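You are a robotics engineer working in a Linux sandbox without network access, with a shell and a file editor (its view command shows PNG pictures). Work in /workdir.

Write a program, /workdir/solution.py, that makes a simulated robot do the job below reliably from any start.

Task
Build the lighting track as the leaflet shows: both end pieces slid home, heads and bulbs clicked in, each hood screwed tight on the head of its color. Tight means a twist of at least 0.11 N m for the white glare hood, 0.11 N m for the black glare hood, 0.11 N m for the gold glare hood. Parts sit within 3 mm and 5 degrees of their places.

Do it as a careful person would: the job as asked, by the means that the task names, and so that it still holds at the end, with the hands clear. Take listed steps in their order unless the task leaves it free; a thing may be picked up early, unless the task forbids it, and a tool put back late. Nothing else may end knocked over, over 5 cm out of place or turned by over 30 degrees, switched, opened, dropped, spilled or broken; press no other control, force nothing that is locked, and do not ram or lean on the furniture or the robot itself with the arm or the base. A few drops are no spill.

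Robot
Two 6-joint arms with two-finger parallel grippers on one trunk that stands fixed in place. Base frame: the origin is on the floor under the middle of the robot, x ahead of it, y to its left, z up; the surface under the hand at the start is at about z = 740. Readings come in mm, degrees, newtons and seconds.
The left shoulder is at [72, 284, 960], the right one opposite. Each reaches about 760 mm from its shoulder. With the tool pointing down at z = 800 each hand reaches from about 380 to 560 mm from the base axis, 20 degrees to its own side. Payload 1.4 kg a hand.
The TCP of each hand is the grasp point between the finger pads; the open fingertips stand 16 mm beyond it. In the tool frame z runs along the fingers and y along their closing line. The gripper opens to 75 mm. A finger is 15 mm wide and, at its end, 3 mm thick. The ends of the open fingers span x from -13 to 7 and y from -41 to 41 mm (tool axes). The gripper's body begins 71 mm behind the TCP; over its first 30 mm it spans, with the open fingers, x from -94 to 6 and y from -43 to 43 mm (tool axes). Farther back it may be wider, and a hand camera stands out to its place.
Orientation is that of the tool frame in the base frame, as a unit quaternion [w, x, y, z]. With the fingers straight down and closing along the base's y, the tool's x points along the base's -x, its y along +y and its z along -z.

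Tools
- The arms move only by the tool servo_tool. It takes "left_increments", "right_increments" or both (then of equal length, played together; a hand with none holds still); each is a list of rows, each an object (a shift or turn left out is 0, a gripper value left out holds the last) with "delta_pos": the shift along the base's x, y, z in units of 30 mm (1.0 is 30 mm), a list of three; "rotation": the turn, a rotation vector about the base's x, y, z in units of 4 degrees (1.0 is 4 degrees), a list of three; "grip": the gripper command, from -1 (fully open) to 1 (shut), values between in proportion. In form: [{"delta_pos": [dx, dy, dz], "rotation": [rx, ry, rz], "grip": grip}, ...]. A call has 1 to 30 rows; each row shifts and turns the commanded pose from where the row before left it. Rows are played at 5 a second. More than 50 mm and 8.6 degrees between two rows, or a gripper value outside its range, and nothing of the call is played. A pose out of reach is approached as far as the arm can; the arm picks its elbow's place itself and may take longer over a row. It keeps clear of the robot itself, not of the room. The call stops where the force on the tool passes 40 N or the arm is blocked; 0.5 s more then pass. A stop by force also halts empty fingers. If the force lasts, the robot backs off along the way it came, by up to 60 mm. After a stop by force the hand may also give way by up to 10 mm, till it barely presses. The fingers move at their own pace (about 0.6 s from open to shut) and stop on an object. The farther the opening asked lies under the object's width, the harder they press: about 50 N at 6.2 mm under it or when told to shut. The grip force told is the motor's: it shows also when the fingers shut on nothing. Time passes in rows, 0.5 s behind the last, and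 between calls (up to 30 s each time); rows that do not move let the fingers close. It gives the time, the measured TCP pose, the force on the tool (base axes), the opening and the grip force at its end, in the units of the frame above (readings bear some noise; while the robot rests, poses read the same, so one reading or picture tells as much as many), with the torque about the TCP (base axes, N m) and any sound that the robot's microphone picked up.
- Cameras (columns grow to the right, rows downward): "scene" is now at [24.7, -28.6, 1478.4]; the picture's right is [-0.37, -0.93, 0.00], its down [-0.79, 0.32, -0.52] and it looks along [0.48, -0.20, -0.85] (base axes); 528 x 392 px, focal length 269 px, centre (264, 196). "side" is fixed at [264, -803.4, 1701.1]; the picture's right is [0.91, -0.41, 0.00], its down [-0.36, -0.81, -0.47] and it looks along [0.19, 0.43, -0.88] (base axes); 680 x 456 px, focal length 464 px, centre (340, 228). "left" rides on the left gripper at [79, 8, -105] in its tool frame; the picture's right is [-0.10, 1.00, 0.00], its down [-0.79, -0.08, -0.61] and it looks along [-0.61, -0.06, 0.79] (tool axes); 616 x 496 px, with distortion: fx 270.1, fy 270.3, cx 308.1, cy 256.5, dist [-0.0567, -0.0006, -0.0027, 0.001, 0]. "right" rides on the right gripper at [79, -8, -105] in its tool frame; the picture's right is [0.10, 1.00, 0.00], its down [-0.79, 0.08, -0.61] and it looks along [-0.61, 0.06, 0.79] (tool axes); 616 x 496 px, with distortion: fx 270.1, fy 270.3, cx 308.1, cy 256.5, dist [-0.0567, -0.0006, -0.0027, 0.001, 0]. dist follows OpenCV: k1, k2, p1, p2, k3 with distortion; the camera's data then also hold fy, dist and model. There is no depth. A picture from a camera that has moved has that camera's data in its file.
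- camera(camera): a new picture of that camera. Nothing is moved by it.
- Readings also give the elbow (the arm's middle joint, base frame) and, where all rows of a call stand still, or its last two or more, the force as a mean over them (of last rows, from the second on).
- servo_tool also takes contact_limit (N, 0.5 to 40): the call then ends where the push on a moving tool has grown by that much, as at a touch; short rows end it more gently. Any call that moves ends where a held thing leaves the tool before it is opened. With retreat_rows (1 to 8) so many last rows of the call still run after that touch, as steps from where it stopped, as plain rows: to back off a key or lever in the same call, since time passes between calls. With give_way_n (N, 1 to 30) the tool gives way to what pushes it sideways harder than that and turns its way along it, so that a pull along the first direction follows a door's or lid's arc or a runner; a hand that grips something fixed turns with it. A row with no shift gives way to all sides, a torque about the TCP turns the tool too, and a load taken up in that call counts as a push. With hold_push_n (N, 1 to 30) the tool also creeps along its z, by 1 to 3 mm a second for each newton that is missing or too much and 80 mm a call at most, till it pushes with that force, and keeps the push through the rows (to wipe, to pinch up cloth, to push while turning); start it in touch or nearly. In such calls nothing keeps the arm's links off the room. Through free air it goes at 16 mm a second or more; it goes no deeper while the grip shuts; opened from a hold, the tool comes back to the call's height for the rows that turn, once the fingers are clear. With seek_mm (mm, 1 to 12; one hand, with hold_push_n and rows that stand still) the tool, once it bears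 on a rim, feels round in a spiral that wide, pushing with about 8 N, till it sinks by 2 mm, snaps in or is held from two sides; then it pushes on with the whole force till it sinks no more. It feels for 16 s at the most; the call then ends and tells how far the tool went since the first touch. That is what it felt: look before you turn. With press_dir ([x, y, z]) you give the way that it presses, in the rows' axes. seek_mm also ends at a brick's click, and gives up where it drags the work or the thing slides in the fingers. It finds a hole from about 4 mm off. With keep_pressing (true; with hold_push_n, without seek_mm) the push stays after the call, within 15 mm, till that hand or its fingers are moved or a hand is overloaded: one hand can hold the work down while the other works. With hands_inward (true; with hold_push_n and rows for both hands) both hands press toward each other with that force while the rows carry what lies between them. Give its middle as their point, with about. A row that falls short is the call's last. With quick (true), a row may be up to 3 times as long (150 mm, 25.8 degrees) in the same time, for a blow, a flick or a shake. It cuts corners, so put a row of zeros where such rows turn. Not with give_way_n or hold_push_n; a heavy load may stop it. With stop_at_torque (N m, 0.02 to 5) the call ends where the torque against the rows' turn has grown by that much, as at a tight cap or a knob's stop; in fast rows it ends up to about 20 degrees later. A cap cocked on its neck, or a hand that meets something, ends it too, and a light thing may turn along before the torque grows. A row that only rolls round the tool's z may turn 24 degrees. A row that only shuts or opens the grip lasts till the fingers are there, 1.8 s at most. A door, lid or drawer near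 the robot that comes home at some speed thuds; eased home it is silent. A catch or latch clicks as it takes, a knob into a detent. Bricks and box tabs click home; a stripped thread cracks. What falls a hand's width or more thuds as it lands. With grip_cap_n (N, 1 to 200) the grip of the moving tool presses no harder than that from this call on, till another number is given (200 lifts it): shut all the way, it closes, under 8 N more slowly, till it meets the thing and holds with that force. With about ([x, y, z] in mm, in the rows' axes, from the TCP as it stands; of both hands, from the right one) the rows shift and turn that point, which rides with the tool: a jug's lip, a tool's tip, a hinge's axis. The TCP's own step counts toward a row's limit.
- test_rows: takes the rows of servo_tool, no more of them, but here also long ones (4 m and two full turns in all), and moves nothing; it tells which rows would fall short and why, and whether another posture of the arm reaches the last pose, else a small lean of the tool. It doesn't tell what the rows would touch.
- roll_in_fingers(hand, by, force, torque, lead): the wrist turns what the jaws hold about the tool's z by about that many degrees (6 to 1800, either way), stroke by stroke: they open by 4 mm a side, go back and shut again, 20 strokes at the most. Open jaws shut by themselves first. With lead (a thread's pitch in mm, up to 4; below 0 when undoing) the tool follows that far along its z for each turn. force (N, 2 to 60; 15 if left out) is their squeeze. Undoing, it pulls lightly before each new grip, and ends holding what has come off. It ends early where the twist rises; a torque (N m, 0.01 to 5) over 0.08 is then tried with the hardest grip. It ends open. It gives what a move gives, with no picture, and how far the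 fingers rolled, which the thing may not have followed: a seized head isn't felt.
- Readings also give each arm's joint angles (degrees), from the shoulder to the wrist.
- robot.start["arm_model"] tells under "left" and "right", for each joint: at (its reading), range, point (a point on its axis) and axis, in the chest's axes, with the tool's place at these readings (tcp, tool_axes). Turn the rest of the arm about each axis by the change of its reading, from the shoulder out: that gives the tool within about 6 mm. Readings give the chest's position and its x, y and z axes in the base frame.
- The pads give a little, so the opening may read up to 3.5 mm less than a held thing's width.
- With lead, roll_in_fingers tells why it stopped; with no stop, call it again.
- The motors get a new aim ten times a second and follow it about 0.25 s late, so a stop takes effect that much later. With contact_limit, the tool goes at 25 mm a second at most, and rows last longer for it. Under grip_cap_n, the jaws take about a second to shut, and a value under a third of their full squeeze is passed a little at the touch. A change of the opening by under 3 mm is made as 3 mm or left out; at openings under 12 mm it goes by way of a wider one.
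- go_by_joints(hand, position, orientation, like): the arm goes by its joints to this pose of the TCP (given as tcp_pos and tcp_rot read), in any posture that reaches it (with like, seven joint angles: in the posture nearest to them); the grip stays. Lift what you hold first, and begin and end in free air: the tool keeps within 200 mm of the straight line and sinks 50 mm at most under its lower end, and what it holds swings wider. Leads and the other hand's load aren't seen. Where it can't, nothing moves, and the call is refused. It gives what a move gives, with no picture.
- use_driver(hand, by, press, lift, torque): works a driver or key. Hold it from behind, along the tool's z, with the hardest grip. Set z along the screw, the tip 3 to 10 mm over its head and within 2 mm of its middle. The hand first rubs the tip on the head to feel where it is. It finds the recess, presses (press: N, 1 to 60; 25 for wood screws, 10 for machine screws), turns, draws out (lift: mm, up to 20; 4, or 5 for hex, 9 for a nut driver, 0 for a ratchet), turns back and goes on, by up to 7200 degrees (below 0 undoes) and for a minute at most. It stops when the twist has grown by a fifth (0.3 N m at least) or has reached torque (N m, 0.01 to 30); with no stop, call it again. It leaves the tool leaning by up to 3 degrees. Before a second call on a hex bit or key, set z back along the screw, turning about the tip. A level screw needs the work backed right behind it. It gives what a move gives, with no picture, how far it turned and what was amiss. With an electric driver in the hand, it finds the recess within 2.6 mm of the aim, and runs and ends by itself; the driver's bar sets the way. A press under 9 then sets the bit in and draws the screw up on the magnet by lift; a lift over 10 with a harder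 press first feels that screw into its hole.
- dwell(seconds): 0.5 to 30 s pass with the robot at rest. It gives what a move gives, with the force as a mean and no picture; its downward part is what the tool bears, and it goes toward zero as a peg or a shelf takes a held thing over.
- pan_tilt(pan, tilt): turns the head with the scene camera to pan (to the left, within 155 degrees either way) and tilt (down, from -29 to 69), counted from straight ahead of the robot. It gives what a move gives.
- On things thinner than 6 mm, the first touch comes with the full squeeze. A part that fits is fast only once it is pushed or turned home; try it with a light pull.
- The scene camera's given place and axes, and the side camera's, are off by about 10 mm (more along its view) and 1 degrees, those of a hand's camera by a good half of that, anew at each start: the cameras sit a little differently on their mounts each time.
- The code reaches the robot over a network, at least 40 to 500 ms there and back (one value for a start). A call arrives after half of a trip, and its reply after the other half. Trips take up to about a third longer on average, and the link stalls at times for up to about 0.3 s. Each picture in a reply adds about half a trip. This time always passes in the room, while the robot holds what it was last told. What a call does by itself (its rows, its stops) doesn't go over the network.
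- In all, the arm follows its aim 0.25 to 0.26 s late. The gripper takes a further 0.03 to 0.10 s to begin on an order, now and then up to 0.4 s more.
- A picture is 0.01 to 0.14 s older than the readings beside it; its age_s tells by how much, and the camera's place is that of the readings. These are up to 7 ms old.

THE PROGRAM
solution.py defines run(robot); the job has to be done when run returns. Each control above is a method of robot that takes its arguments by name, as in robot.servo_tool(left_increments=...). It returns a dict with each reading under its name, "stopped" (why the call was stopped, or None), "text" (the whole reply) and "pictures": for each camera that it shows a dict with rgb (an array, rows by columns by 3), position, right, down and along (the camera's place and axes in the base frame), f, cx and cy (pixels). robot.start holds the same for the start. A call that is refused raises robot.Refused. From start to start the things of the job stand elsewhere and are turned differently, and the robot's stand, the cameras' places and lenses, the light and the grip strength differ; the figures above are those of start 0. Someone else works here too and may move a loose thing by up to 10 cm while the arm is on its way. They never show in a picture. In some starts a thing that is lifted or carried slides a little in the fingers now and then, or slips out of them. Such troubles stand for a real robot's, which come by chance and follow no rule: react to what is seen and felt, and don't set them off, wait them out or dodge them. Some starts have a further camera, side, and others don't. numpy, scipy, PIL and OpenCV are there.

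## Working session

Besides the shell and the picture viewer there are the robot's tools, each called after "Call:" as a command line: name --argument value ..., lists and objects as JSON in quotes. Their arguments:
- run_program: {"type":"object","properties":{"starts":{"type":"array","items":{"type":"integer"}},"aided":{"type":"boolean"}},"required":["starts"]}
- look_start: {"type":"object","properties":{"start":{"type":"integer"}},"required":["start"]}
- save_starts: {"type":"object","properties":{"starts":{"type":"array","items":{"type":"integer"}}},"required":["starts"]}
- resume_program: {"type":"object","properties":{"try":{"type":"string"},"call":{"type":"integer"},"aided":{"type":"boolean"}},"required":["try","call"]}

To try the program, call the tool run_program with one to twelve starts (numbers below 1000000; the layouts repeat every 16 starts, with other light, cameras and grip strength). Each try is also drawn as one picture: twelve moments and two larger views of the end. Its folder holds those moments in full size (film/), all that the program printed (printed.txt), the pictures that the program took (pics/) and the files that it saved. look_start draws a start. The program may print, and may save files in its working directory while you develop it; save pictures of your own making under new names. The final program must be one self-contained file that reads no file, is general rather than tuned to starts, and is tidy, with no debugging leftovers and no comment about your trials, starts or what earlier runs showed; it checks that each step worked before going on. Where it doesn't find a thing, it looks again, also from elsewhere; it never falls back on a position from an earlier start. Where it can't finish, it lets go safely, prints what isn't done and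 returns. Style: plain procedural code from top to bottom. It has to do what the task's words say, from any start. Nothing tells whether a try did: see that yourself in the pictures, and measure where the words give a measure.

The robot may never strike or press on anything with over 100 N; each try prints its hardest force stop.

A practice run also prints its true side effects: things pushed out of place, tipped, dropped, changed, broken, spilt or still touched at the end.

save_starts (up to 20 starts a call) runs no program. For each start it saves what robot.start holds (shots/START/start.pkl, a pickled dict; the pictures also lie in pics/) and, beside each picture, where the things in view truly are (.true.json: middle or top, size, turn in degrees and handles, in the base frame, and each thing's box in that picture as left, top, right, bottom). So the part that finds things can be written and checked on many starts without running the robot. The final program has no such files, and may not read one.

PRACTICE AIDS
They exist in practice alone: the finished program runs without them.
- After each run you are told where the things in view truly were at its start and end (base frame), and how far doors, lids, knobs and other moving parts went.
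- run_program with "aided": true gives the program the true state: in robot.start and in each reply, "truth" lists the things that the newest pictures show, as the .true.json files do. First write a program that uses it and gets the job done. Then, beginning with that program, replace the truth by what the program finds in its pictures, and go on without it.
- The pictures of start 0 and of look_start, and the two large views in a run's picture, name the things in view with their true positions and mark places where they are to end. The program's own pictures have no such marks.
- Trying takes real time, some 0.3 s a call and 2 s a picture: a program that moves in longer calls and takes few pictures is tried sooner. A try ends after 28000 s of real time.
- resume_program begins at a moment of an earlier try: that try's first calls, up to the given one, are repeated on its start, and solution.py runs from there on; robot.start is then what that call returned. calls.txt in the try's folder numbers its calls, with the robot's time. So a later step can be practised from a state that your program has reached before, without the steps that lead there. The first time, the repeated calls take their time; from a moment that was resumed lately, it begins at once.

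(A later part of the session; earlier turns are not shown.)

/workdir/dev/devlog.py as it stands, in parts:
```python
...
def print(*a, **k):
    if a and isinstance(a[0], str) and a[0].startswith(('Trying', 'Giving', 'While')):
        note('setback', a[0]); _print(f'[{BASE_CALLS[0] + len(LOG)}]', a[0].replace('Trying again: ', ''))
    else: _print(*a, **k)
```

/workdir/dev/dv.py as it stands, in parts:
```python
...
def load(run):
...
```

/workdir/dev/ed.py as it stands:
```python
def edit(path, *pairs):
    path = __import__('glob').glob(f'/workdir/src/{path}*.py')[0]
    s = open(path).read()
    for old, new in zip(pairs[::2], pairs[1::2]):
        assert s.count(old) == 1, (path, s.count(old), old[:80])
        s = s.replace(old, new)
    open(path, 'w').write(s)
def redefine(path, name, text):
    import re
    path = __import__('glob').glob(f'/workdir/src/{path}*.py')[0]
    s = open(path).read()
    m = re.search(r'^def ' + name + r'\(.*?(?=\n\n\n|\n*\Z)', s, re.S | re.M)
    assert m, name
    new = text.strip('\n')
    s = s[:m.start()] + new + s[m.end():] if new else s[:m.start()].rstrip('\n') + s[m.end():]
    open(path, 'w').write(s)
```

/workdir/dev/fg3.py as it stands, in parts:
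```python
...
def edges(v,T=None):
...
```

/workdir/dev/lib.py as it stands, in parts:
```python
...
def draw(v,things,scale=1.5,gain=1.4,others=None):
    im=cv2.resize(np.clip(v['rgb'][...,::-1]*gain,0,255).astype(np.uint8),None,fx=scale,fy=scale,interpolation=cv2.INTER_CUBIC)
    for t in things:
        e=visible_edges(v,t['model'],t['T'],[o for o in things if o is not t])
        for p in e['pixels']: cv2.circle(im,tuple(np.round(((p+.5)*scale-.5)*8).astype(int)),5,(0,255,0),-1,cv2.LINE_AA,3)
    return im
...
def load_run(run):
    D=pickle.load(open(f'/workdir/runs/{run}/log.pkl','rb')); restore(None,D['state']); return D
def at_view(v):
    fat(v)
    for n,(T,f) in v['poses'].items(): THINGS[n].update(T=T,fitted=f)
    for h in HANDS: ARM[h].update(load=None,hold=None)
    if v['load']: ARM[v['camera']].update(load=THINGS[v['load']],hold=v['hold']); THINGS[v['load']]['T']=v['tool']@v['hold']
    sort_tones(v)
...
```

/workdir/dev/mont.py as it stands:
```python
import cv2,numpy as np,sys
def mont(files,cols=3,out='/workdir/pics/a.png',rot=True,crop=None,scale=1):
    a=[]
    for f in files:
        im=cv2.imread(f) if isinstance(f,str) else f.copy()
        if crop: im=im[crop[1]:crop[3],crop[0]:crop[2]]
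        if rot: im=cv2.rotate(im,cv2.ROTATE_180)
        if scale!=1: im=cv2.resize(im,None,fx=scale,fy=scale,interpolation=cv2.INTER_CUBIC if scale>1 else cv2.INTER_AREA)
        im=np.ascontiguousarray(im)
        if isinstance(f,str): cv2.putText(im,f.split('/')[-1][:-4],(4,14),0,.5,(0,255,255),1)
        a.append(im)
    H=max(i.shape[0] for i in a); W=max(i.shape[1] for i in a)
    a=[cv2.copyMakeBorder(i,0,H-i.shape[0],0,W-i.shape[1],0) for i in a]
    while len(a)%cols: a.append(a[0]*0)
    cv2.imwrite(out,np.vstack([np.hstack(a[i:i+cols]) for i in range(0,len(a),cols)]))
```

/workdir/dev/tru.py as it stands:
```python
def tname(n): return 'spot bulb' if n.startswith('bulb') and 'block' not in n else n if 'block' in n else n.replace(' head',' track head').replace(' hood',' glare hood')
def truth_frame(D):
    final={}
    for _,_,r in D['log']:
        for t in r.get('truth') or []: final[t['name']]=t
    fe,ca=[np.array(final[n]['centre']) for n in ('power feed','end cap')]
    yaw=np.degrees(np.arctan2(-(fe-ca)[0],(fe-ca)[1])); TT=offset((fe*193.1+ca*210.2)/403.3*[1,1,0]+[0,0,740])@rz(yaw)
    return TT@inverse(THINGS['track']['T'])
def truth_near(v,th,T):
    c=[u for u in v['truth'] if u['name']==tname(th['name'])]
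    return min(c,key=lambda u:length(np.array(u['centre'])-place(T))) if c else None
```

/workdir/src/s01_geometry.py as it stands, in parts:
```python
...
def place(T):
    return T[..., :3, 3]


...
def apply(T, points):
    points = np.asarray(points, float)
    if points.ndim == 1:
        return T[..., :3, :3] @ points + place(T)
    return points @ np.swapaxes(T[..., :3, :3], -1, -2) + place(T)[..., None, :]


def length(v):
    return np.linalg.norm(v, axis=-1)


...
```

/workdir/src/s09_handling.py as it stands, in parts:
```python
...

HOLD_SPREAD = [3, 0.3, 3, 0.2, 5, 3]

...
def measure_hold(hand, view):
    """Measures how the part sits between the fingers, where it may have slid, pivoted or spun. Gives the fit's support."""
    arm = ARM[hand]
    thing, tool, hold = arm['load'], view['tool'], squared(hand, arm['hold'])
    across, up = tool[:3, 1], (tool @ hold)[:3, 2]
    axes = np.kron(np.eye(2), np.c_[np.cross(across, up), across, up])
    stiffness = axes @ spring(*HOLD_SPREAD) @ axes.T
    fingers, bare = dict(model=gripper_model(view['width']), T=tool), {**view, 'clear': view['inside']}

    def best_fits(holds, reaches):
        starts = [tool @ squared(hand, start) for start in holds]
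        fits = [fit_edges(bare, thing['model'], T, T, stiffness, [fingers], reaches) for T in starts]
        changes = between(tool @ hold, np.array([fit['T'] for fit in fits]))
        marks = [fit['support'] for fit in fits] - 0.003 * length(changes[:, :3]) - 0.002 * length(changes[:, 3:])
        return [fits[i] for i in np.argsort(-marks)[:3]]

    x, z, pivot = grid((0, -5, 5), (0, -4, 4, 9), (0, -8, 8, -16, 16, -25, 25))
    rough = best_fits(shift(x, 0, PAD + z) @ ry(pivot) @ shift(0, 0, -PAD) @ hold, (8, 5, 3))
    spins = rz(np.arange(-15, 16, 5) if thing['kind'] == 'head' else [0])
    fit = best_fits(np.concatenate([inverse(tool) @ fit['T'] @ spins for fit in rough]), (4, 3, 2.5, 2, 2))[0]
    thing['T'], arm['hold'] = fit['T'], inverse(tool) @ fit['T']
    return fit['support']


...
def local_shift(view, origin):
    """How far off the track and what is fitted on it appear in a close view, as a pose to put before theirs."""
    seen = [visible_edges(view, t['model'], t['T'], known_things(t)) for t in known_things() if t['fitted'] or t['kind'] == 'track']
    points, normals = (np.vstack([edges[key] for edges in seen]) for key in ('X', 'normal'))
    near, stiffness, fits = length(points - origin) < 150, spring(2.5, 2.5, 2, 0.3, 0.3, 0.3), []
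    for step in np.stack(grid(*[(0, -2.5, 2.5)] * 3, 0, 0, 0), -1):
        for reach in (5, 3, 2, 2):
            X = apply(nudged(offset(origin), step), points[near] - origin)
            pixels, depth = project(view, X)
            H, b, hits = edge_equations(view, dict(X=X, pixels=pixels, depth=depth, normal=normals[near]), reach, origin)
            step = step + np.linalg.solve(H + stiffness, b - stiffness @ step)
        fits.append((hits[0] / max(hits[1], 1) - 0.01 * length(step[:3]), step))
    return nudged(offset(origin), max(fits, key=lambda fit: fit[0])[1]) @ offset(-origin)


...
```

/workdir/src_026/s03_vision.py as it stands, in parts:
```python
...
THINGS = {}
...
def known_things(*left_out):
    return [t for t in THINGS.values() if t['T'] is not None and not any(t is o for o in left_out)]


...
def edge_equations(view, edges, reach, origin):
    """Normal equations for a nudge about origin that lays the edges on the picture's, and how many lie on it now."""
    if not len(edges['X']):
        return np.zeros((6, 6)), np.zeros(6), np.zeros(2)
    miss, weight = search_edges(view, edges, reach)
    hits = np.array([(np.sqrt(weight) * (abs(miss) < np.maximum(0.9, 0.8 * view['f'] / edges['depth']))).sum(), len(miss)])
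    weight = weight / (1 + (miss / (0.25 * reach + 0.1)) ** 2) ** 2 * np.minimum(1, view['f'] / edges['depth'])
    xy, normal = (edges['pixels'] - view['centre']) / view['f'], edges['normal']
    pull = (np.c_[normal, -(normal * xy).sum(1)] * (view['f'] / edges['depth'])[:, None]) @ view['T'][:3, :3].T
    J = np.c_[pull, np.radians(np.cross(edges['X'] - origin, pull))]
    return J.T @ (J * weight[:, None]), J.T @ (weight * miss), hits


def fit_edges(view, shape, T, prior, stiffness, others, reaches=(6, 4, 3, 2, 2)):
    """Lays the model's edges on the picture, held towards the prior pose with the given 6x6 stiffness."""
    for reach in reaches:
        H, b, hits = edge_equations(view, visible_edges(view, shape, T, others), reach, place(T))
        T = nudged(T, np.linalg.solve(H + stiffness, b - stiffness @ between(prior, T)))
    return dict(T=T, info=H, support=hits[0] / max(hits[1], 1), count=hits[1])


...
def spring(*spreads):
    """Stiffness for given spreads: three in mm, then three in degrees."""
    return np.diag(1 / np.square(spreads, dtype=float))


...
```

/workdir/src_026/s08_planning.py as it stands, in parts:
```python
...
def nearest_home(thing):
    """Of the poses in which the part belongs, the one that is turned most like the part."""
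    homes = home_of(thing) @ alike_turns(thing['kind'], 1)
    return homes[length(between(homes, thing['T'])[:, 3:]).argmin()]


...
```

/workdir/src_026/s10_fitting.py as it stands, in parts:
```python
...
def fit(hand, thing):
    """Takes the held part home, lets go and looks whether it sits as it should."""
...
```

View /workdir/pics/a.png

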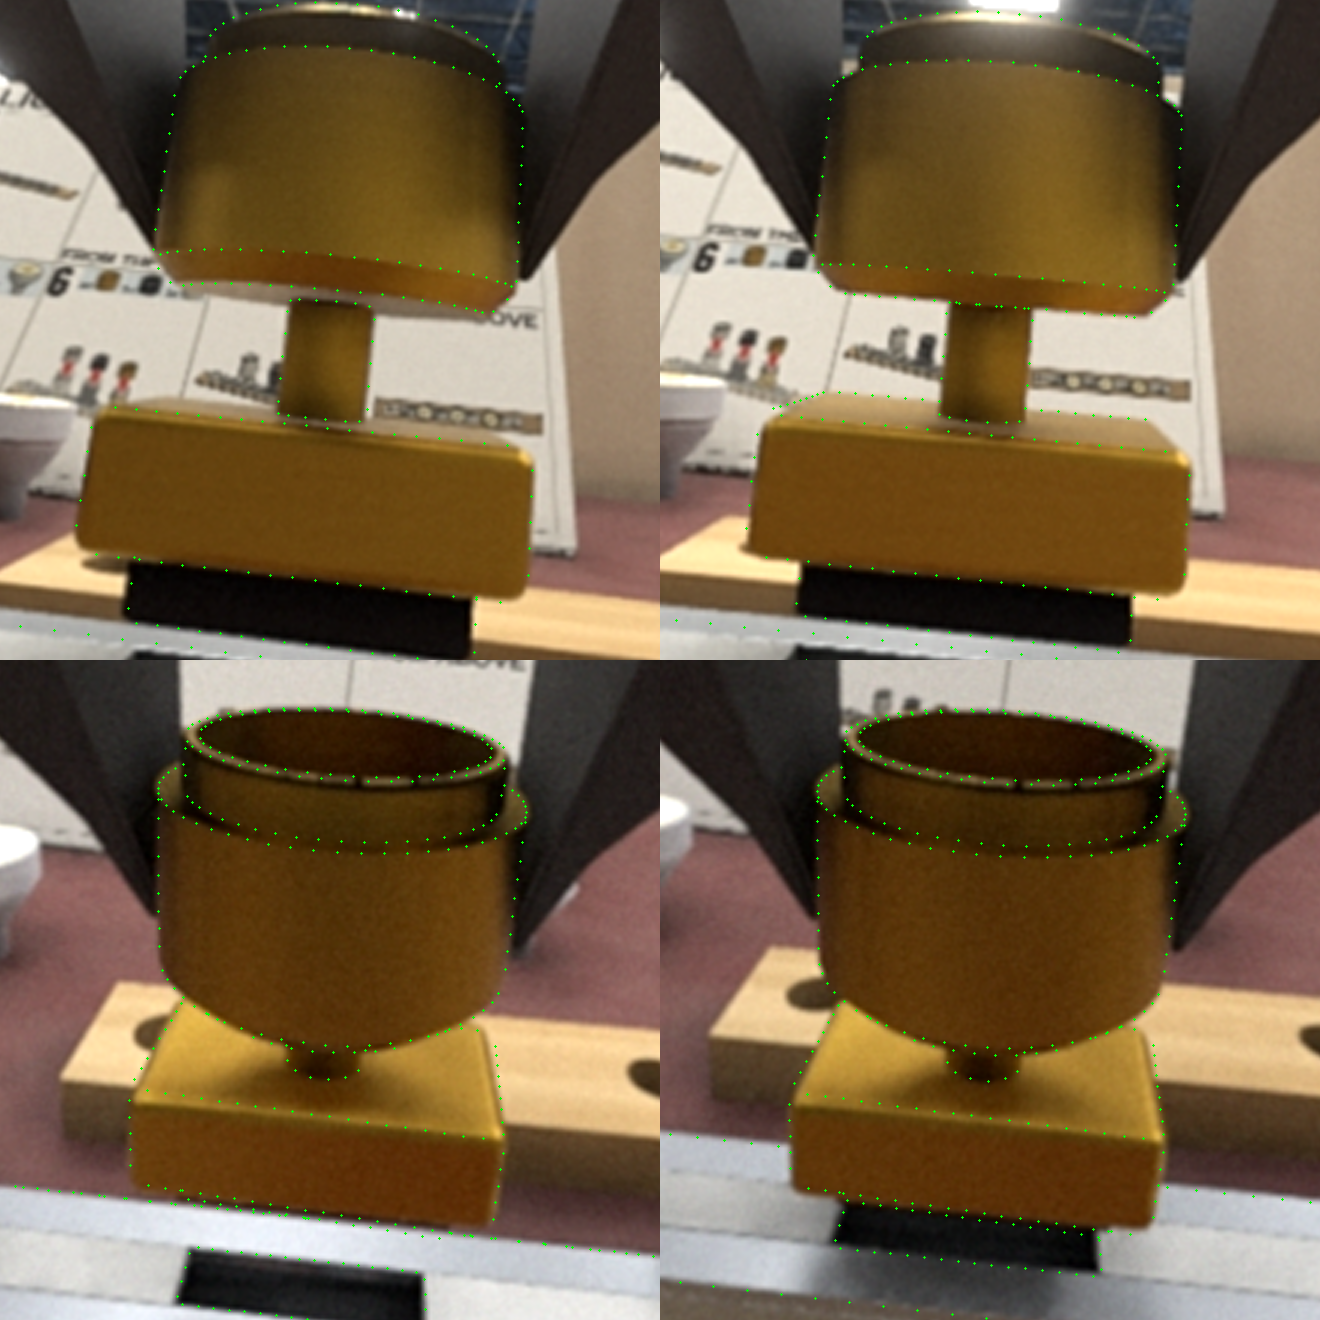

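```bash
cd /workdir && cat > /tmp/e.py <<'EOF'
exec(open('/workdir/dev/ed.py').read())
edit('s09', '''        marks = [fit['support'] for fit in fits] - 0.003 * length(changes[:, :3]) - 0.002 * length(changes[:, 3:])
''', '''        marks = [fit['support'] for fit in fits] - 0.003 * length(changes[:, :3]) - abs(changes[:, 3:] @ axes[:3, :3]) @ HOLD_SPREAD[6:]
''', '[3, 0.3, 3, 0.2, 5, 3]', '[3, 0.3, 3, 0.2, 5, 0.6, 0.002, 0.002, 0.005]', 'spring(*HOLD_SPREAD)', 'spring(*HOLD_SPREAD[:6])', 'np.arange(-15, 16, 5)', 'np.arange(-12, 13, 3)')
EOF
python /tmp/e.py
export OMP_NUM_THREADS=1; (python dev/t29.py head 026_start0 026_start3 026_start6 026_start2 > /tmp/o1 &  HS="[3,.5,3,.4,5,.4,.002,.002,.004]" python dev/t29.py head 026_start0 026_start3 026_start6 026_start2 > /tmp/o2; wait; paste <(cut -d' ' -f1-4 /tmp/o1) <(grep -o 'sup.*tilt [0-9/]*' /tmp/o1) <(grep -o 'sup.*tilt [0-9/]*' /tmp/o2); tail -qn1 /tmp/o1 /tmp/o2)
```

```text
start0 153 r white	sup 0.82 err [-0.   0.2  0.6] dyaw 0 tilt 1/0	sup 0.81 err [-0.   0.2  0.6] dyaw 0 tilt 1/0
start0 158 r white	sup 0.82 err [-0.  -0.1 -0.1] dyaw -0 tilt 1/1	sup 0.82 err [-0.  -0.1 -0.1] dyaw -0 tilt 0/1
start0 208 r black	sup 0.75 err [ 1.8 -0.2  0.4] dyaw -1 tilt 1/0	sup 0.75 err [ 1.8 -0.2  0.4] dyaw -0 tilt 1/0
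start0 214 r black	sup 0.81 err [ 1.7 -1.1 -0.2] dyaw -1 tilt 0/1	sup 0.81 err [ 1.8 -1.1 -0.1] dyaw -1 tilt 0/1
start0 266 r gold	sup 0.87 err [ 1.7 -1.7  0.2] dyaw -2 tilt 1/0	sup 0.89 err [ 1.7 -1.7  0.1] dyaw -4 tilt 1/0
start0 272 r gold	sup 0.90 err [ 1.1 -1.9  0.2] dyaw -2 tilt 1/1	sup 0.89 err [ 1.  -1.9  0.2] dyaw -4 tilt 1/1
start0 278 r gold	sup 0.88 err [ 1.6 -1.7 -0.1] dyaw -2 tilt 1/2	sup 0.88 err [ 1.5 -1.7 -0.1] dyaw -3 tilt 1/2
start0 286 r gold	sup 0.90 err [ 0.5 -0.1  0.2] dyaw -2 tilt 2/3	sup 0.89 err [ 0.4 -0.1  0.2] dyaw -3 tilt 2/3
start0 296 r gold	sup 0.89 err [ 0.8 -0.3  1.1] dyaw -5 tilt 2/3	sup 0.88 err [ 0.7 -0.3  1.1] dyaw -4 tilt 2/3
start0 308 r gold	sup 0.89 err [ 1.1 -1.1  0.5] dyaw -3 tilt 1/2	sup 0.89 err [ 1.2 -1.2  0.5] dyaw -3 tilt 1/2
start3 142 l white	sup 0.81 err [ 0.5 -0.4  0.7] dyaw 0 tilt 1/1	sup 0.80 err [ 0.1 -0.4  1.1] dyaw 1 tilt 1/1
start3 148 l white	sup 0.79 err [ 0.4 -0.2  0.2] dyaw 3 tilt 1/2	sup 0.81 err [ 0.7 -0.2  0.3] dyaw 0 tilt 2/2
start3 151 l white	sup 0.82 err [ 0.6  0.1  0.4] dyaw -1 tilt 0/1	sup 0.82 err [ 0.6  0.1  0.5] dyaw 0 tilt 1/1
start3 200 l black	sup 0.74 err [ 1.5  0.6  0.3] dyaw 0 tilt 1/0	sup 0.74 err [ 1.6  0.4  0.3] dyaw 0 tilt 1/0
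start3 205 l black	sup 0.70 err [ 2.6  0.4 -0.2] dyaw 1 tilt 1/1	sup 0.71 err [ 1.7  0.2 -0.1] dyaw 0 tilt 0/1
start3 239 l gold	sup 0.88 err [ 2.3 -0.3  2. ] dyaw 3 tilt 4/3	sup 0.87 err [ 2.5 -0.2  1.9] dyaw 6 tilt 3/3
start3 245 l gold	sup 0.87 err [ 1.1 -0.9  2.1] dyaw 4 tilt 2/1	sup 0.90 err [ 1.1 -0.7  2. ] dyaw -3 tilt 2/1
start3 250 l gold	sup 0.89 err [ 1.2 -1.4  2.5] dyaw 5 tilt 1/1	sup 0.90 err [ 1.4 -1.1  2.4] dyaw -2 tilt 1/1
start3 262 l gold	sup 0.85 err [ 1.1 -0.3  2.6] dyaw 9 tilt 2/3	sup 0.81 err [ 1.6  0.1  2.4] dyaw -3 tilt 2/3
start3 268 l gold	sup 0.85 err [ 1.7  0.1  2.3] dyaw 9 tilt 2/2	sup 0.83 err [ 1.7  0.1  2.3] dyaw -4 tilt 1/2
start3 284 l gold	sup 0.86 err [ 1.4  0.2  2.2] dyaw 9 tilt 1/1	sup 0.86 err [ 0.9 -0.   2.4] dyaw -1 tilt 2/1
start3 300 l gold	sup 0.84 err [ 1.4 -0.6  2.4] dyaw 9 tilt 1/2	sup 0.84 err [ 0.8 -0.8  2.6] dyaw -1 tilt 2/2
start3 316 l gold	sup 0.86 err [ 1.4 -0.2  1.4] dyaw 10 tilt 1/1	sup 0.88 err [ 0.8 -0.4  1.5] dyaw -0 tilt 2/1
start3 326 l gold	sup 0.88 err [ 1.3 -0.7  2.1] dyaw 6 tilt 1/1	sup 0.91 err [ 0.9 -0.8  2.2] dyaw -1 tilt 1/1
start3 338 l gold	sup 0.90 err [ 0.1 -0.5  1.3] dyaw 1 tilt 2/2	sup 0.91 err [-0.2 -0.5  1.4] dyaw 0 tilt 2/2
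start3 354 l gold	sup 0.88 err [ 1.  -0.9  2.4] dyaw 1 tilt 2/1	sup 0.89 err [ 0.9 -0.9  2.4] dyaw 0 tilt 2/1
start3 366 l gold	sup 0.92 err [ 0.8 -0.7  1.4] dyaw 1 tilt 2/1	sup 0.91 err [ 0.9 -0.6  1.3] dyaw 1 tilt 2/1
start3 369 l gold	sup 0.91 err [ 1.1 -1.1  1.9] dyaw -0 tilt 2/1	sup 0.92 err [ 1.1 -1.1  1.9] dyaw -0 tilt 2/1
start3 412 r gold	sup 0.87 err [ 0.8 -0.  -0.1] dyaw -3 tilt 2/1	sup 0.87 err [ 0.8 -0.  -0.1] dyaw -3 tilt 2/1
start3 417 r gold	sup 0.83 err [ 1.2 -0.3 -0. ] dyaw -3 tilt 0/1	sup 0.85 err [ 0.9 -0.3 -0. ] dyaw -1 tilt 0/1
start6 150 r white	sup 0.78 err [-0.8  1.   1. ] dyaw 0 tilt 0/0	sup 0.77 err [-0.8  1.   1. ] dyaw 0 tilt 0/0
start6 154 r white	sup 0.80 err [ 0.4  0.1  0.8] dyaw 0 tilt 1/0	sup 0.80 err [ 0.5  0.2  0.8] dyaw 0 tilt 1/0
start6 157 r white	sup 0.78 err [ 0.6  0.3  0.7] dyaw 0 tilt 0/0	sup 0.78 err [ 0.7  0.4  0.6] dyaw 0 tilt 0/0
start6 161 r white	sup 0.80 err [ 0.1 -0.1  0.1] dyaw -0 tilt 0/1	sup 0.80 err [ 0.1 -0.   0.1] dyaw -0 tilt 0/1
start6 164 r white	sup 0.81 err [ 0.8  0.7  0.2] dyaw 0 tilt 0/1	sup 0.80 err [ 0.5  0.4  0.5] dyaw 0 tilt 0/1
start6 172 r white	sup 0.79 err [ 0.5  0.6  0.4] dyaw 0 tilt 1/1	sup 0.78 err [ 1.   1.1 -0.2] dyaw 0 tilt 0/1
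start2 204 l white	sup 0.76 err [-1.3 -1.1  0.2] dyaw -2 tilt 1/0	sup 0.76 err [-1.3 -1.1  0.2] dyaw -2 tilt 1/0
start2 207 l white	sup 0.76 err [ 0.1 -1.   0.6] dyaw -2 tilt 0/1	sup 0.75 err [ 0.1 -1.1  0.6] dyaw -2 tilt 0/1
start2 271 r black	sup 0.80 err [ 0.6 -1.   1. ] dyaw 0 tilt 2/1	sup 0.80 err [ 0.6 -0.9  0.9] dyaw 0 tilt 2/1
start2 273 r black	sup 0.79 err [ 0.6 -0.9  0.4] dyaw -0 tilt 0/1	sup 0.79 err [ 0.6 -0.9  0.2] dyaw -0 tilt 0/1
start2 289 r black	sup 0.79 err [ 1.1 -0.9  0.1] dyaw -0 tilt 1/1	sup 0.76 err [ 1.1 -0.8  0.1] dyaw -0 tilt 0/1
start2 352 r gold	sup 0.89 err [ 1.  -1.4 -1.1] dyaw 1 tilt 1/1	sup 0.88 err [ 1.  -1.5 -1.1] dyaw 0 tilt 1/1
start2 357 r gold	sup 0.88 err [ 2.2 -0.3 -1.2] dyaw 1 tilt 1/0	sup 0.88 err [ 2.2 -0.4 -1.3] dyaw 0 tilt 0/0
[3, 0.3, 3, 0.2,		
[3, 0.3, 3, 0.2, 5, 0.6, 0.002, 0.002, 0.005] 43 rms [ 1.19  0.8   1.23  3.79  0.69] max [ 2.61  1.89  2.55  9.87  1.42]
[3, 0.5, 3, 0.4, 5, 0.4, 0.002, 0.002, 0.004] 43 rms [ 1.12  0.81  1.25  2.03  0.74] max [ 2.47  1.93  2.61  6.09  1.42]
```

```bash
cd /workdir && cat > /tmp/e.py <<'EOF'
exec(open('/workdir/dev/ed.py').read())
edit('s03', '''        return np.zeros((6, 6)), np.zeros(6), np.zeros(2)
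''', '''        return np.zeros((6, 6)), np.zeros(6), np.zeros(3)
''', '''    hits = np.array([(np.sqrt(weight) * (abs(miss) < np.maximum(0.9, 0.8 * view['f'] / edges['depth']))).sum(), len(miss)])
''', '''    off = abs(miss) / np.maximum(0.9, 0.8 * view['f'] / edges['depth'])
    hits = np.array([np.sqrt(weight) @ (off < 1), len(miss), np.sqrt(weight) @ np.exp(-3 * off ** 2)])
''', '''    return dict(T=T, info=H, support=hits[0] / max(hits[1], 1), count=hits[1])
''', '''    return dict(T=T, info=H, support=hits[0] / max(hits[1], 1), closeness=hits[2] / max(hits[1], 1), count=hits[1])
''')
edit('s09', "marks = [fit['support'] for fit in fits]", "marks = [fit['closeness'] for fit in fits]", "fits.append((hits[0] / max(hits[1], 1)", "fits.append((hits[2] / max(hits[1], 1)")
EOF
python /tmp/e.py
export OMP_NUM_THREADS=1; (HS="[3,.5,3,.4,5,.4,.002,.002,.002]" python dev/t29.py head 026_start0 026_start3 026_start6 026_start2 > /tmp/o1 &  HS="[3,.5,3,.4,5,.4,.002,.002,.005]" python dev/t29.py head 026_start0 026_start3 026_start6 026_start2 > /tmp/o2; wait; paste <(cut -d' ' -f1-4 /tmp/o1) <(grep -o 'sup.*tilt [0-9/]*' /tmp/o1) <(grep -o 'sup.*tilt [0-9/]*' /tmp/o2); tail -qn1 /tmp/o1 /tmp/o2)
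```

```text
start0 153 r white	sup 0.81 err [ 0.3  0.4  0.4] dyaw 0 tilt 1/0	sup 0.81 err [ 0.3  0.4  0.4] dyaw 0 tilt 1/0
start0 158 r white	sup 0.82 err [ 0.2 -0.  -0.3] dyaw -0 tilt 0/1	sup 0.82 err [ 0.2 -0.  -0.3] dyaw -0 tilt 0/1
start0 208 r black	sup 0.75 err [ 1.8 -0.2  0.4] dyaw -0 tilt 1/0	sup 0.75 err [ 1.8 -0.2  0.4] dyaw -0 tilt 1/0
start0 214 r black	sup 0.81 err [ 1.8 -1.1 -0.1] dyaw -1 tilt 0/1	sup 0.81 err [ 1.8 -1.1 -0.1] dyaw -1 tilt 0/1
start0 266 r gold	sup 0.87 err [ 1.7 -1.6  0.2] dyaw -2 tilt 1/0	sup 0.87 err [ 1.7 -1.6  0.2] dyaw -2 tilt 1/0
start0 272 r gold	sup 0.89 err [ 1.  -1.9  0.3] dyaw -1 tilt 0/1	sup 0.89 err [ 1.  -1.9  0.3] dyaw -1 tilt 0/1
start0 278 r gold	sup 0.88 err [ 1.5 -1.6 -0. ] dyaw -1 tilt 1/2	sup 0.88 err [ 1.5 -1.6 -0. ] dyaw -1 tilt 1/2
start0 286 r gold	sup 0.89 err [ 0.5 -0.1  0.3] dyaw -1 tilt 2/3	sup 0.89 err [ 0.5 -0.1  0.3] dyaw -1 tilt 2/3
start0 296 r gold	sup 0.87 err [ 0.8 -0.3  1.1] dyaw -2 tilt 2/3	sup 0.87 err [ 0.8 -0.3  1.1] dyaw -2 tilt 2/3
start0 308 r gold	sup 0.89 err [ 1.2 -1.1  0.5] dyaw -1 tilt 1/2	sup 0.89 err [ 1.2 -1.1  0.5] dyaw -1 tilt 1/2
start3 142 l white	sup 0.79 err [ 1.2 -0.1  0.2] dyaw 0 tilt 1/1	sup 0.79 err [ 1.2 -0.1  0.2] dyaw 0 tilt 1/1
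start3 148 l white	sup 0.79 err [ 0.7 -0.2  0.3] dyaw 0 tilt 1/2	sup 0.79 err [ 0.7 -0.2  0.3] dyaw 0 tilt 1/2
start3 151 l white	sup 0.82 err [ 1.1  0.2  0.1] dyaw 0 tilt 0/1	sup 0.82 err [ 1.1  0.2  0.1] dyaw 0 tilt 0/1
start3 200 l black	sup 0.74 err [ 2.1  1.5 -0.1] dyaw -0 tilt 1/0	sup 0.74 err [ 2.1  1.5 -0.1] dyaw -0 tilt 1/0
start3 205 l black	sup 0.71 err [ 1.2  0.3 -0. ] dyaw -3 tilt 0/1	sup 0.71 err [ 1.7  0.2 -0.1] dyaw 0 tilt 0/1
start3 239 l gold	sup 0.87 err [ 2.6  0.3  1.2] dyaw 6 tilt 3/3	sup 0.87 err [ 2.6  0.3  1.2] dyaw 6 tilt 3/3
start3 245 l gold	sup 0.86 err [ 0.9 -0.9  2.1] dyaw 9 tilt 2/1	sup 0.86 err [ 0.9 -0.9  2.1] dyaw 9 tilt 2/1
start3 250 l gold	sup 0.88 err [ 1.1 -1.4  2.5] dyaw 10 tilt 1/1	sup 0.88 err [ 1.1 -1.4  2.5] dyaw 10 tilt 1/1
start3 262 l gold	sup 0.85 err [ 1.2 -0.3  2.4] dyaw 11 tilt 2/3	sup 0.85 err [ 1.2 -0.3  2.4] dyaw 11 tilt 2/3
start3 268 l gold	sup 0.84 err [ 1.5  0.   2.3] dyaw 7 tilt 2/2	sup 0.85 err [ 1.6  0.   2.3] dyaw 10 tilt 2/2
start3 284 l gold	sup 0.85 err [ 1.   0.   1.4] dyaw -1 tilt 1/1	sup 0.87 err [ 1.3  0.1  1.3] dyaw 10 tilt 1/1
start3 300 l gold	sup 0.82 err [ 1.1 -0.6  1.6] dyaw -2 tilt 2/2	sup 0.83 err [ 1.3 -0.5  1.6] dyaw 7 tilt 2/2
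start3 316 l gold	sup 0.88 err [ 0.9 -0.4  1.5] dyaw -1 tilt 2/1	sup 0.85 err [ 1.2 -0.3  1.4] dyaw 8 tilt 2/1
start3 326 l gold	sup 0.88 err [ 1.  -0.7  2.1] dyaw -1 tilt 1/1	sup 0.87 err [ 1.3 -0.7  2.1] dyaw 7 tilt 1/1
start3 338 l gold	sup 0.89 err [-0.  -0.4  1.3] dyaw -0 tilt 2/2	sup 0.90 err [ 0.3 -0.3  1.2] dyaw -1 tilt 2/2
start3 354 l gold	sup 0.88 err [ 1.1 -0.6  2.1] dyaw -0 tilt 2/1	sup 0.88 err [ 1.3 -0.5  2. ] dyaw -1 tilt 2/1
start3 366 l gold	sup 0.91 err [ 1.  -0.5  1.3] dyaw 0 tilt 2/1	sup 0.90 err [ 1.2 -0.4  1.2] dyaw -1 tilt 1/1
start3 369 l gold	sup 0.91 err [ 1.4 -0.5  1.1] dyaw -1 tilt 2/1	sup 0.91 err [ 1.5 -0.5  1. ] dyaw -1 tilt 2/1
start3 412 r gold	sup 0.83 err [ 1.1  0.1 -0.2] dyaw -0 tilt 2/1	sup 0.83 err [ 1.1  0.1 -0.2] dyaw -0 tilt 2/1
start3 417 r gold	sup 0.83 err [ 1.  -0.3 -0. ] dyaw 2 tilt 0/1	sup 0.84 err [ 0.8 -0.3 -0. ] dyaw -1 tilt 0/1
start6 150 r white	sup 0.75 err [-0.4  1.   0.3] dyaw 0 tilt 1/0	sup 0.75 err [-0.4  1.   0.3] dyaw 0 tilt 1/0
start6 154 r white	sup 0.79 err [ 0.4  0.1  0.7] dyaw 0 tilt 1/0	sup 0.79 err [ 0.4  0.1  0.7] dyaw 0 tilt 1/0
start6 157 r white	sup 0.76 err [ 0.3  0.3  0.6] dyaw -1 tilt 0/0	sup 0.76 err [ 0.3  0.3  0.6] dyaw -1 tilt 0/0
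start6 161 r white	sup 0.80 err [ 0.3  0.3 -0.3] dyaw -1 tilt 0/1	sup 0.80 err [ 0.3  0.3 -0.3] dyaw -1 tilt 0/1
start6 164 r white	sup 0.80 err [ 0.5  0.6  0.3] dyaw -1 tilt 0/1	sup 0.80 err [ 0.5  0.6  0.3] dyaw -1 tilt 0/1
start6 172 r white	sup 0.75 err [ 0.3  0.6 -0.1] dyaw -0 tilt 0/1	sup 0.75 err [ 0.3  0.6 -0.1] dyaw -0 tilt 0/1
start2 204 l white	sup 0.74 err [-0.3 -0.4  0.3] dyaw 0 tilt 1/0	sup 0.74 err [-0.3 -0.4  0.3] dyaw 0 tilt 1/0
start2 207 l white	sup 0.76 err [ 0.2 -1.1  0.7] dyaw 1 tilt 0/1	sup 0.76 err [ 0.2 -1.1  0.7] dyaw 1 tilt 0/1
start2 271 r black	sup 0.80 err [ 0.5 -3.3  0.7] dyaw 0 tilt 2/1	sup 0.80 err [ 0.5 -3.3  0.7] dyaw 0 tilt 2/1
start2 273 r black	sup 0.79 err [ 0.6 -0.9  0.2] dyaw -0 tilt 0/1	sup 0.79 err [ 0.6 -0.9  0.2] dyaw -0 tilt 0/1
start2 289 r black	sup 0.75 err [ 1.2 -2.6 -0.1] dyaw -1 tilt 0/1	sup 0.75 err [ 1.2 -2.6 -0.1] dyaw -1 tilt 0/1
start2 352 r gold	sup 0.88 err [ 1.  -1.5 -1.1] dyaw 0 tilt 1/1	sup 0.88 err [ 1.  -1.5 -1.1] dyaw 0 tilt 1/1
start2 357 r gold	sup 0.88 err [ 1.7 -1.4 -0.8] dyaw 0 tilt 0/0	sup 0.88 err [ 1.7 -1.4 -0.8] dyaw 0 tilt 0/0
[3, 0.5, 3, 0.4,		
[3, 0.5, 3, 0.4, 5, 0.4, 0.002, 0.002, 0.002] 43 rms [ 1.13  1.02  1.07  3.17  0.69] max [  2.62   3.31   2.47  11.06   1.29]
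[3, 0.5, 3, 0.4, 5, 0.4, 0.002, 0.002, 0.005] 43 rms [ 1.18  1.02  1.05  4.12  0.67] max [  2.62   3.31   2.47  11.06   1.29]
```

```bash
cd /workdir && cat > dev/t41.py <<'EOF'
exec(open('/workdir/dev/lib.py').read())
ims=[]
for run,call in eval(sys.argv[1]):
    D=load_run(run); v=[v for v in D['views'] if v['call']<=call][-1]; at_view(v); th=THINGS[v['load']]; home=nearest_home(th); C=local_shift(v,place(home)); print(apply(C,place(home))-place(home))
    for K in (np.eye(4),C):
        ims.append(cv2.rotate(draw(v,[{**t,'T':K@t['T']} for t in known_things() if t['fitted'] or t['kind']=='track']+[th],1.3),cv2.ROTATE_180))
mont(ims,2,rot=False)
EOF
export OMP_NUM_THREADS=1; python dev/t41.py "[('026_start2',271),('026_start2',289)]"
```

```text
[-0.35  1.92  0.43]
[-0.86  1.64  2.62]
```

View /workdir/pics/a.png

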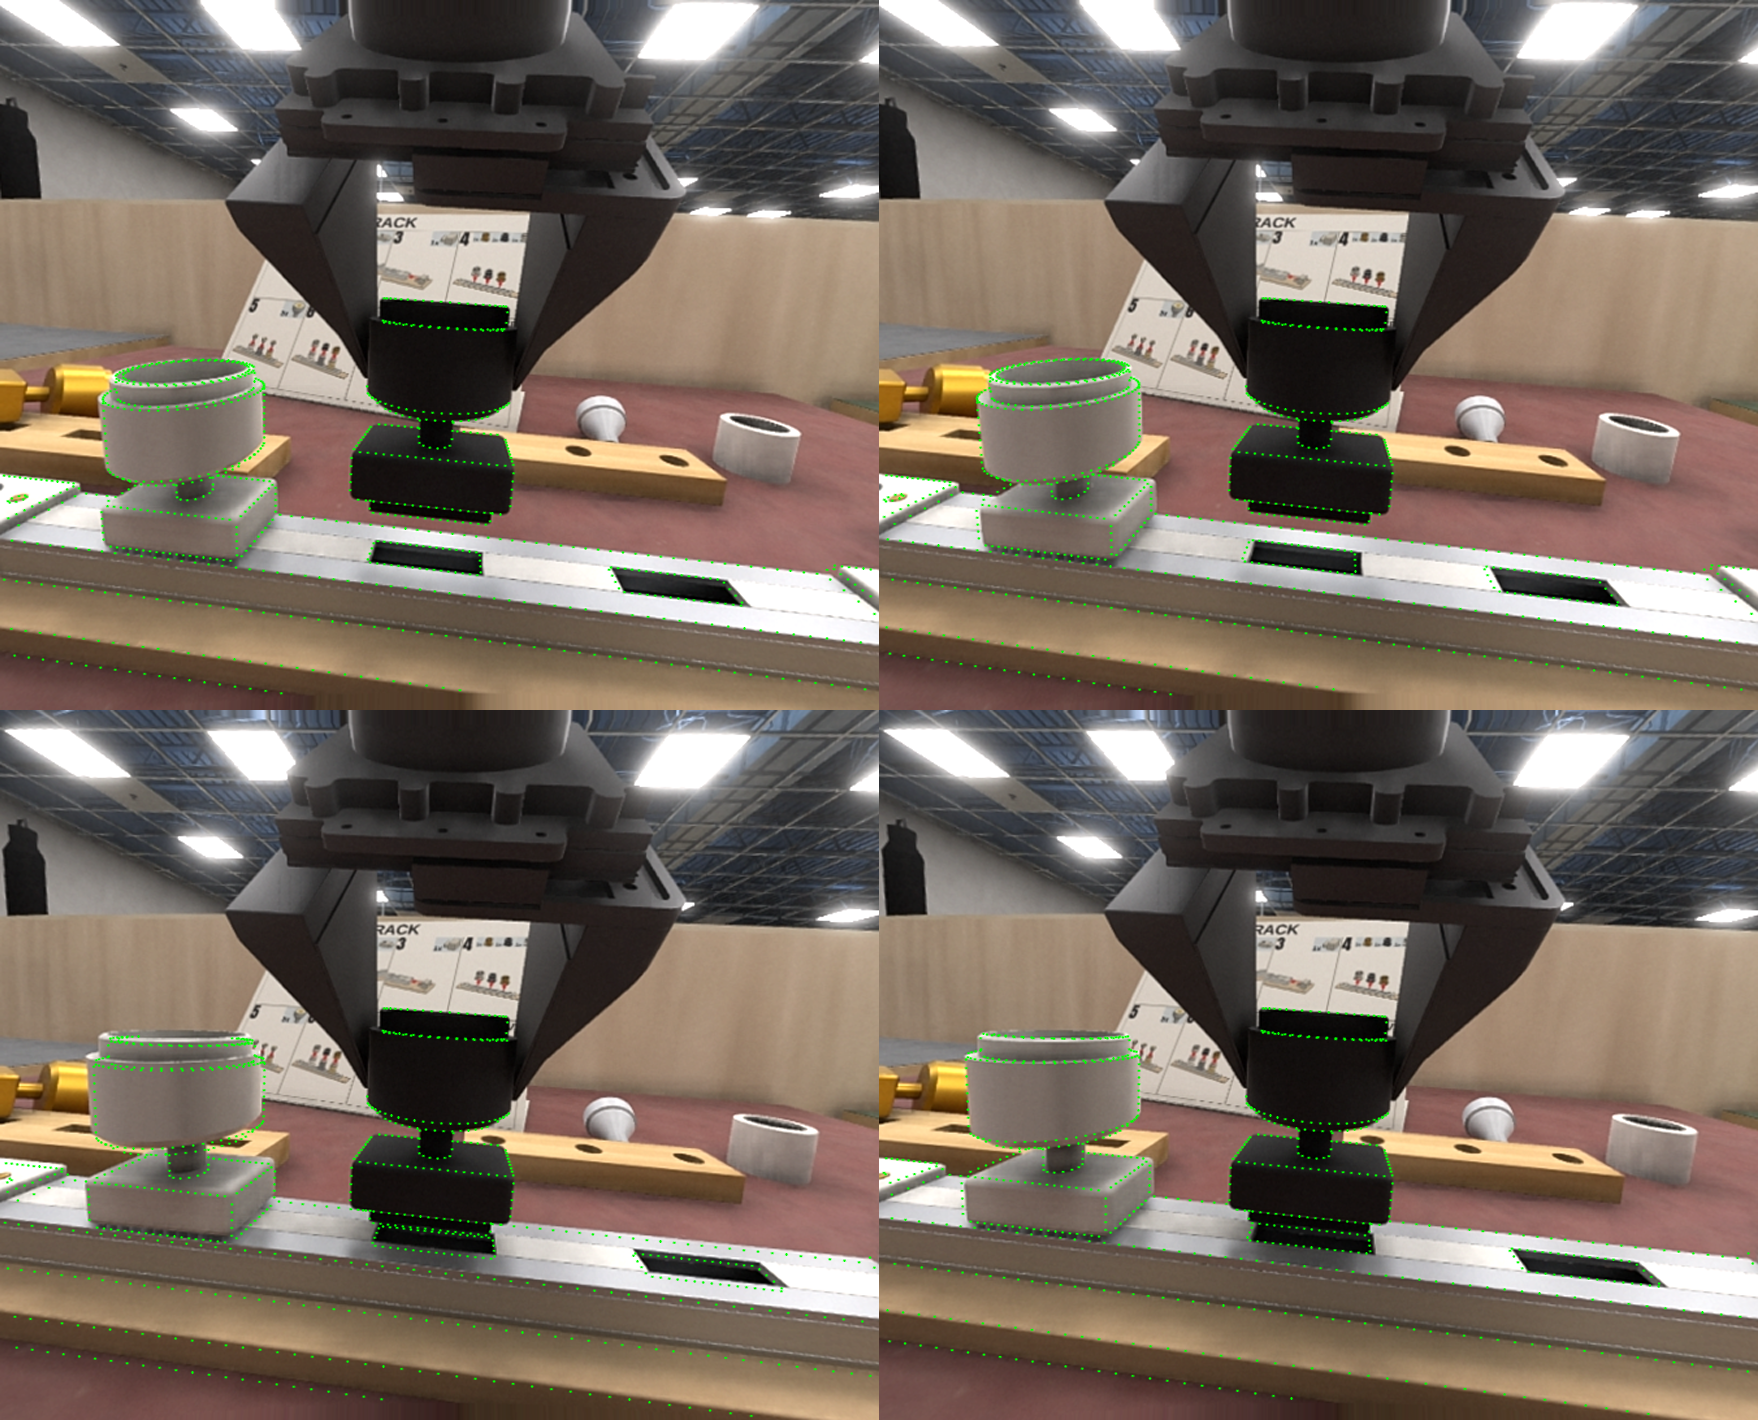

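```bash
cd /workdir && cat > dev/t42.py <<'EOF'
import pickle,sys
for run in sys.argv[1:]:
    D=pickle.load(open(f'/workdir/runs/{run}/log.pkl','rb')); last={}
    for i,(_,_,r) in enumerate(D['log']):
        for t in r.get('truth') or []:
            if 'track head' in t['name'] and abs(t['centre'][2]-806)<2 and abs(t['yaw']%180-90)<4:
                k=(tuple(t['centre']),t['tilt'],t['yaw'])
                if last.get(t['name'],[None])[-1] is None or last[t['name']][-1][1]!=k: last.setdefault(t['name'],[]).append((i,k))
    for n,l in last.items(): print(run,n,' '.join(f'{i}:{k[0][0]:.0f},{k[0][1]:.0f},t{k[1]},y{k[2]:.0f}' for i,k in l)[:600])
EOF
python dev/t42.py 026_start0 026_start2 026_start3
```

```text
026_start0 white track head 167:460,-170,t1,y90 168:460,-170,t1,y90 370:461,-171,t0,y90 371:461,-170,t0,y90 372:462,-170,t1,y90 374:461,-170,t0,y90 376:461,-170,t0,y90 507:462,-170,t1,y90 508:461,-170,t0,y89 530:461,-170,t1,y89 531:460,-170,t1,y89 532:461,-170,t1,y89 538:462,-170,t1,y89 539:461,-170,t0,y89 543:462,-170,t1,y89 550:461,-170,t0,y89 554:461,-170,t1,y89 555:462,-170,t1,y89 558:461,-170,t0,y89 591:461,-170,t0,y89 592:461,-170,t0,y89
026_start0 black track head 227:460,-279,t2,y90 228:460,-279,t1,y90 410:460,-280,t1,y90 411:461,-280,t1,y90 414:461,-279,t1,y90 416:461,-279,t0,y90 417:461,-279,t0,y90 630:461,-280,t1,y90 631:461,-280,t0,y90 645:461,-279,t0,y90 647:462,-279,t1,y90 648:461,-279,t1,y90 652:461,-279,t0,y90 653:461,-279,t1,y90 654:461,-280,t1,y90 657:462,-280,t1,y90 660:461,-279,t0,y90 661:461,-279,t0,y89 671:462,-279,t1,y89 672:462,-280,t1,y89 674:462,-279,t1,y89 678:461,-279,t0,y89 680:461,-280,t1,y89 682:461,-280,t0,y89 687:461,-279,t0,y89 690:461,-280,t0,y89 692:461,-279,t0,y89 696:462,-279,t1,y89 697:461,-279,t0,y89 698:461,-280,t0,y89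 
026_start0 gold track head 328:460,-389,t2,y90 329:460,-389,t1,y90 458:461,-390,t1,y90 459:461,-389,t0,y90 460:461,-389,t0,y90 462:461,-389,t0,y90 749:461,-389,t0,y91 751:461,-389,t0,y90 769:462,-389,t1,y90 772:461,-389,t0,y90 774:462,-389,t1,y90 781:461,-389,t0,y90 786:462,-389,t1,y90 793:461,-389,t0,y90 797:461,-389,t0,y89 802:461,-389,t0,y90 803:461,-389,t0,y89 822:461,-389,t0,y89 824:461,-389,t0,y89
026_start2 white track head 224:461,30,t1,y90 403:460,29,t2,y90 404:460,30,t2,y90 405:461,30,t0,y90 407:461,30,t0,y90 409:461,30,t0,y90
026_start2 black track head 297:460,-80,t1,y89 344:461,-79,t1,y90 348:461,-79,t0,y90
026_start2 gold track head 366:461,-190,t0,y91
026_start3 white track head 162:410,179,t1,y90 163:410,179,t1,y90 164:411,179,t1,y90
026_start3 black track head 222:410,69,t1,y90
026_start3 gold track head 427:410,-40,t1,y89 428:410,-40,t1,y89
```

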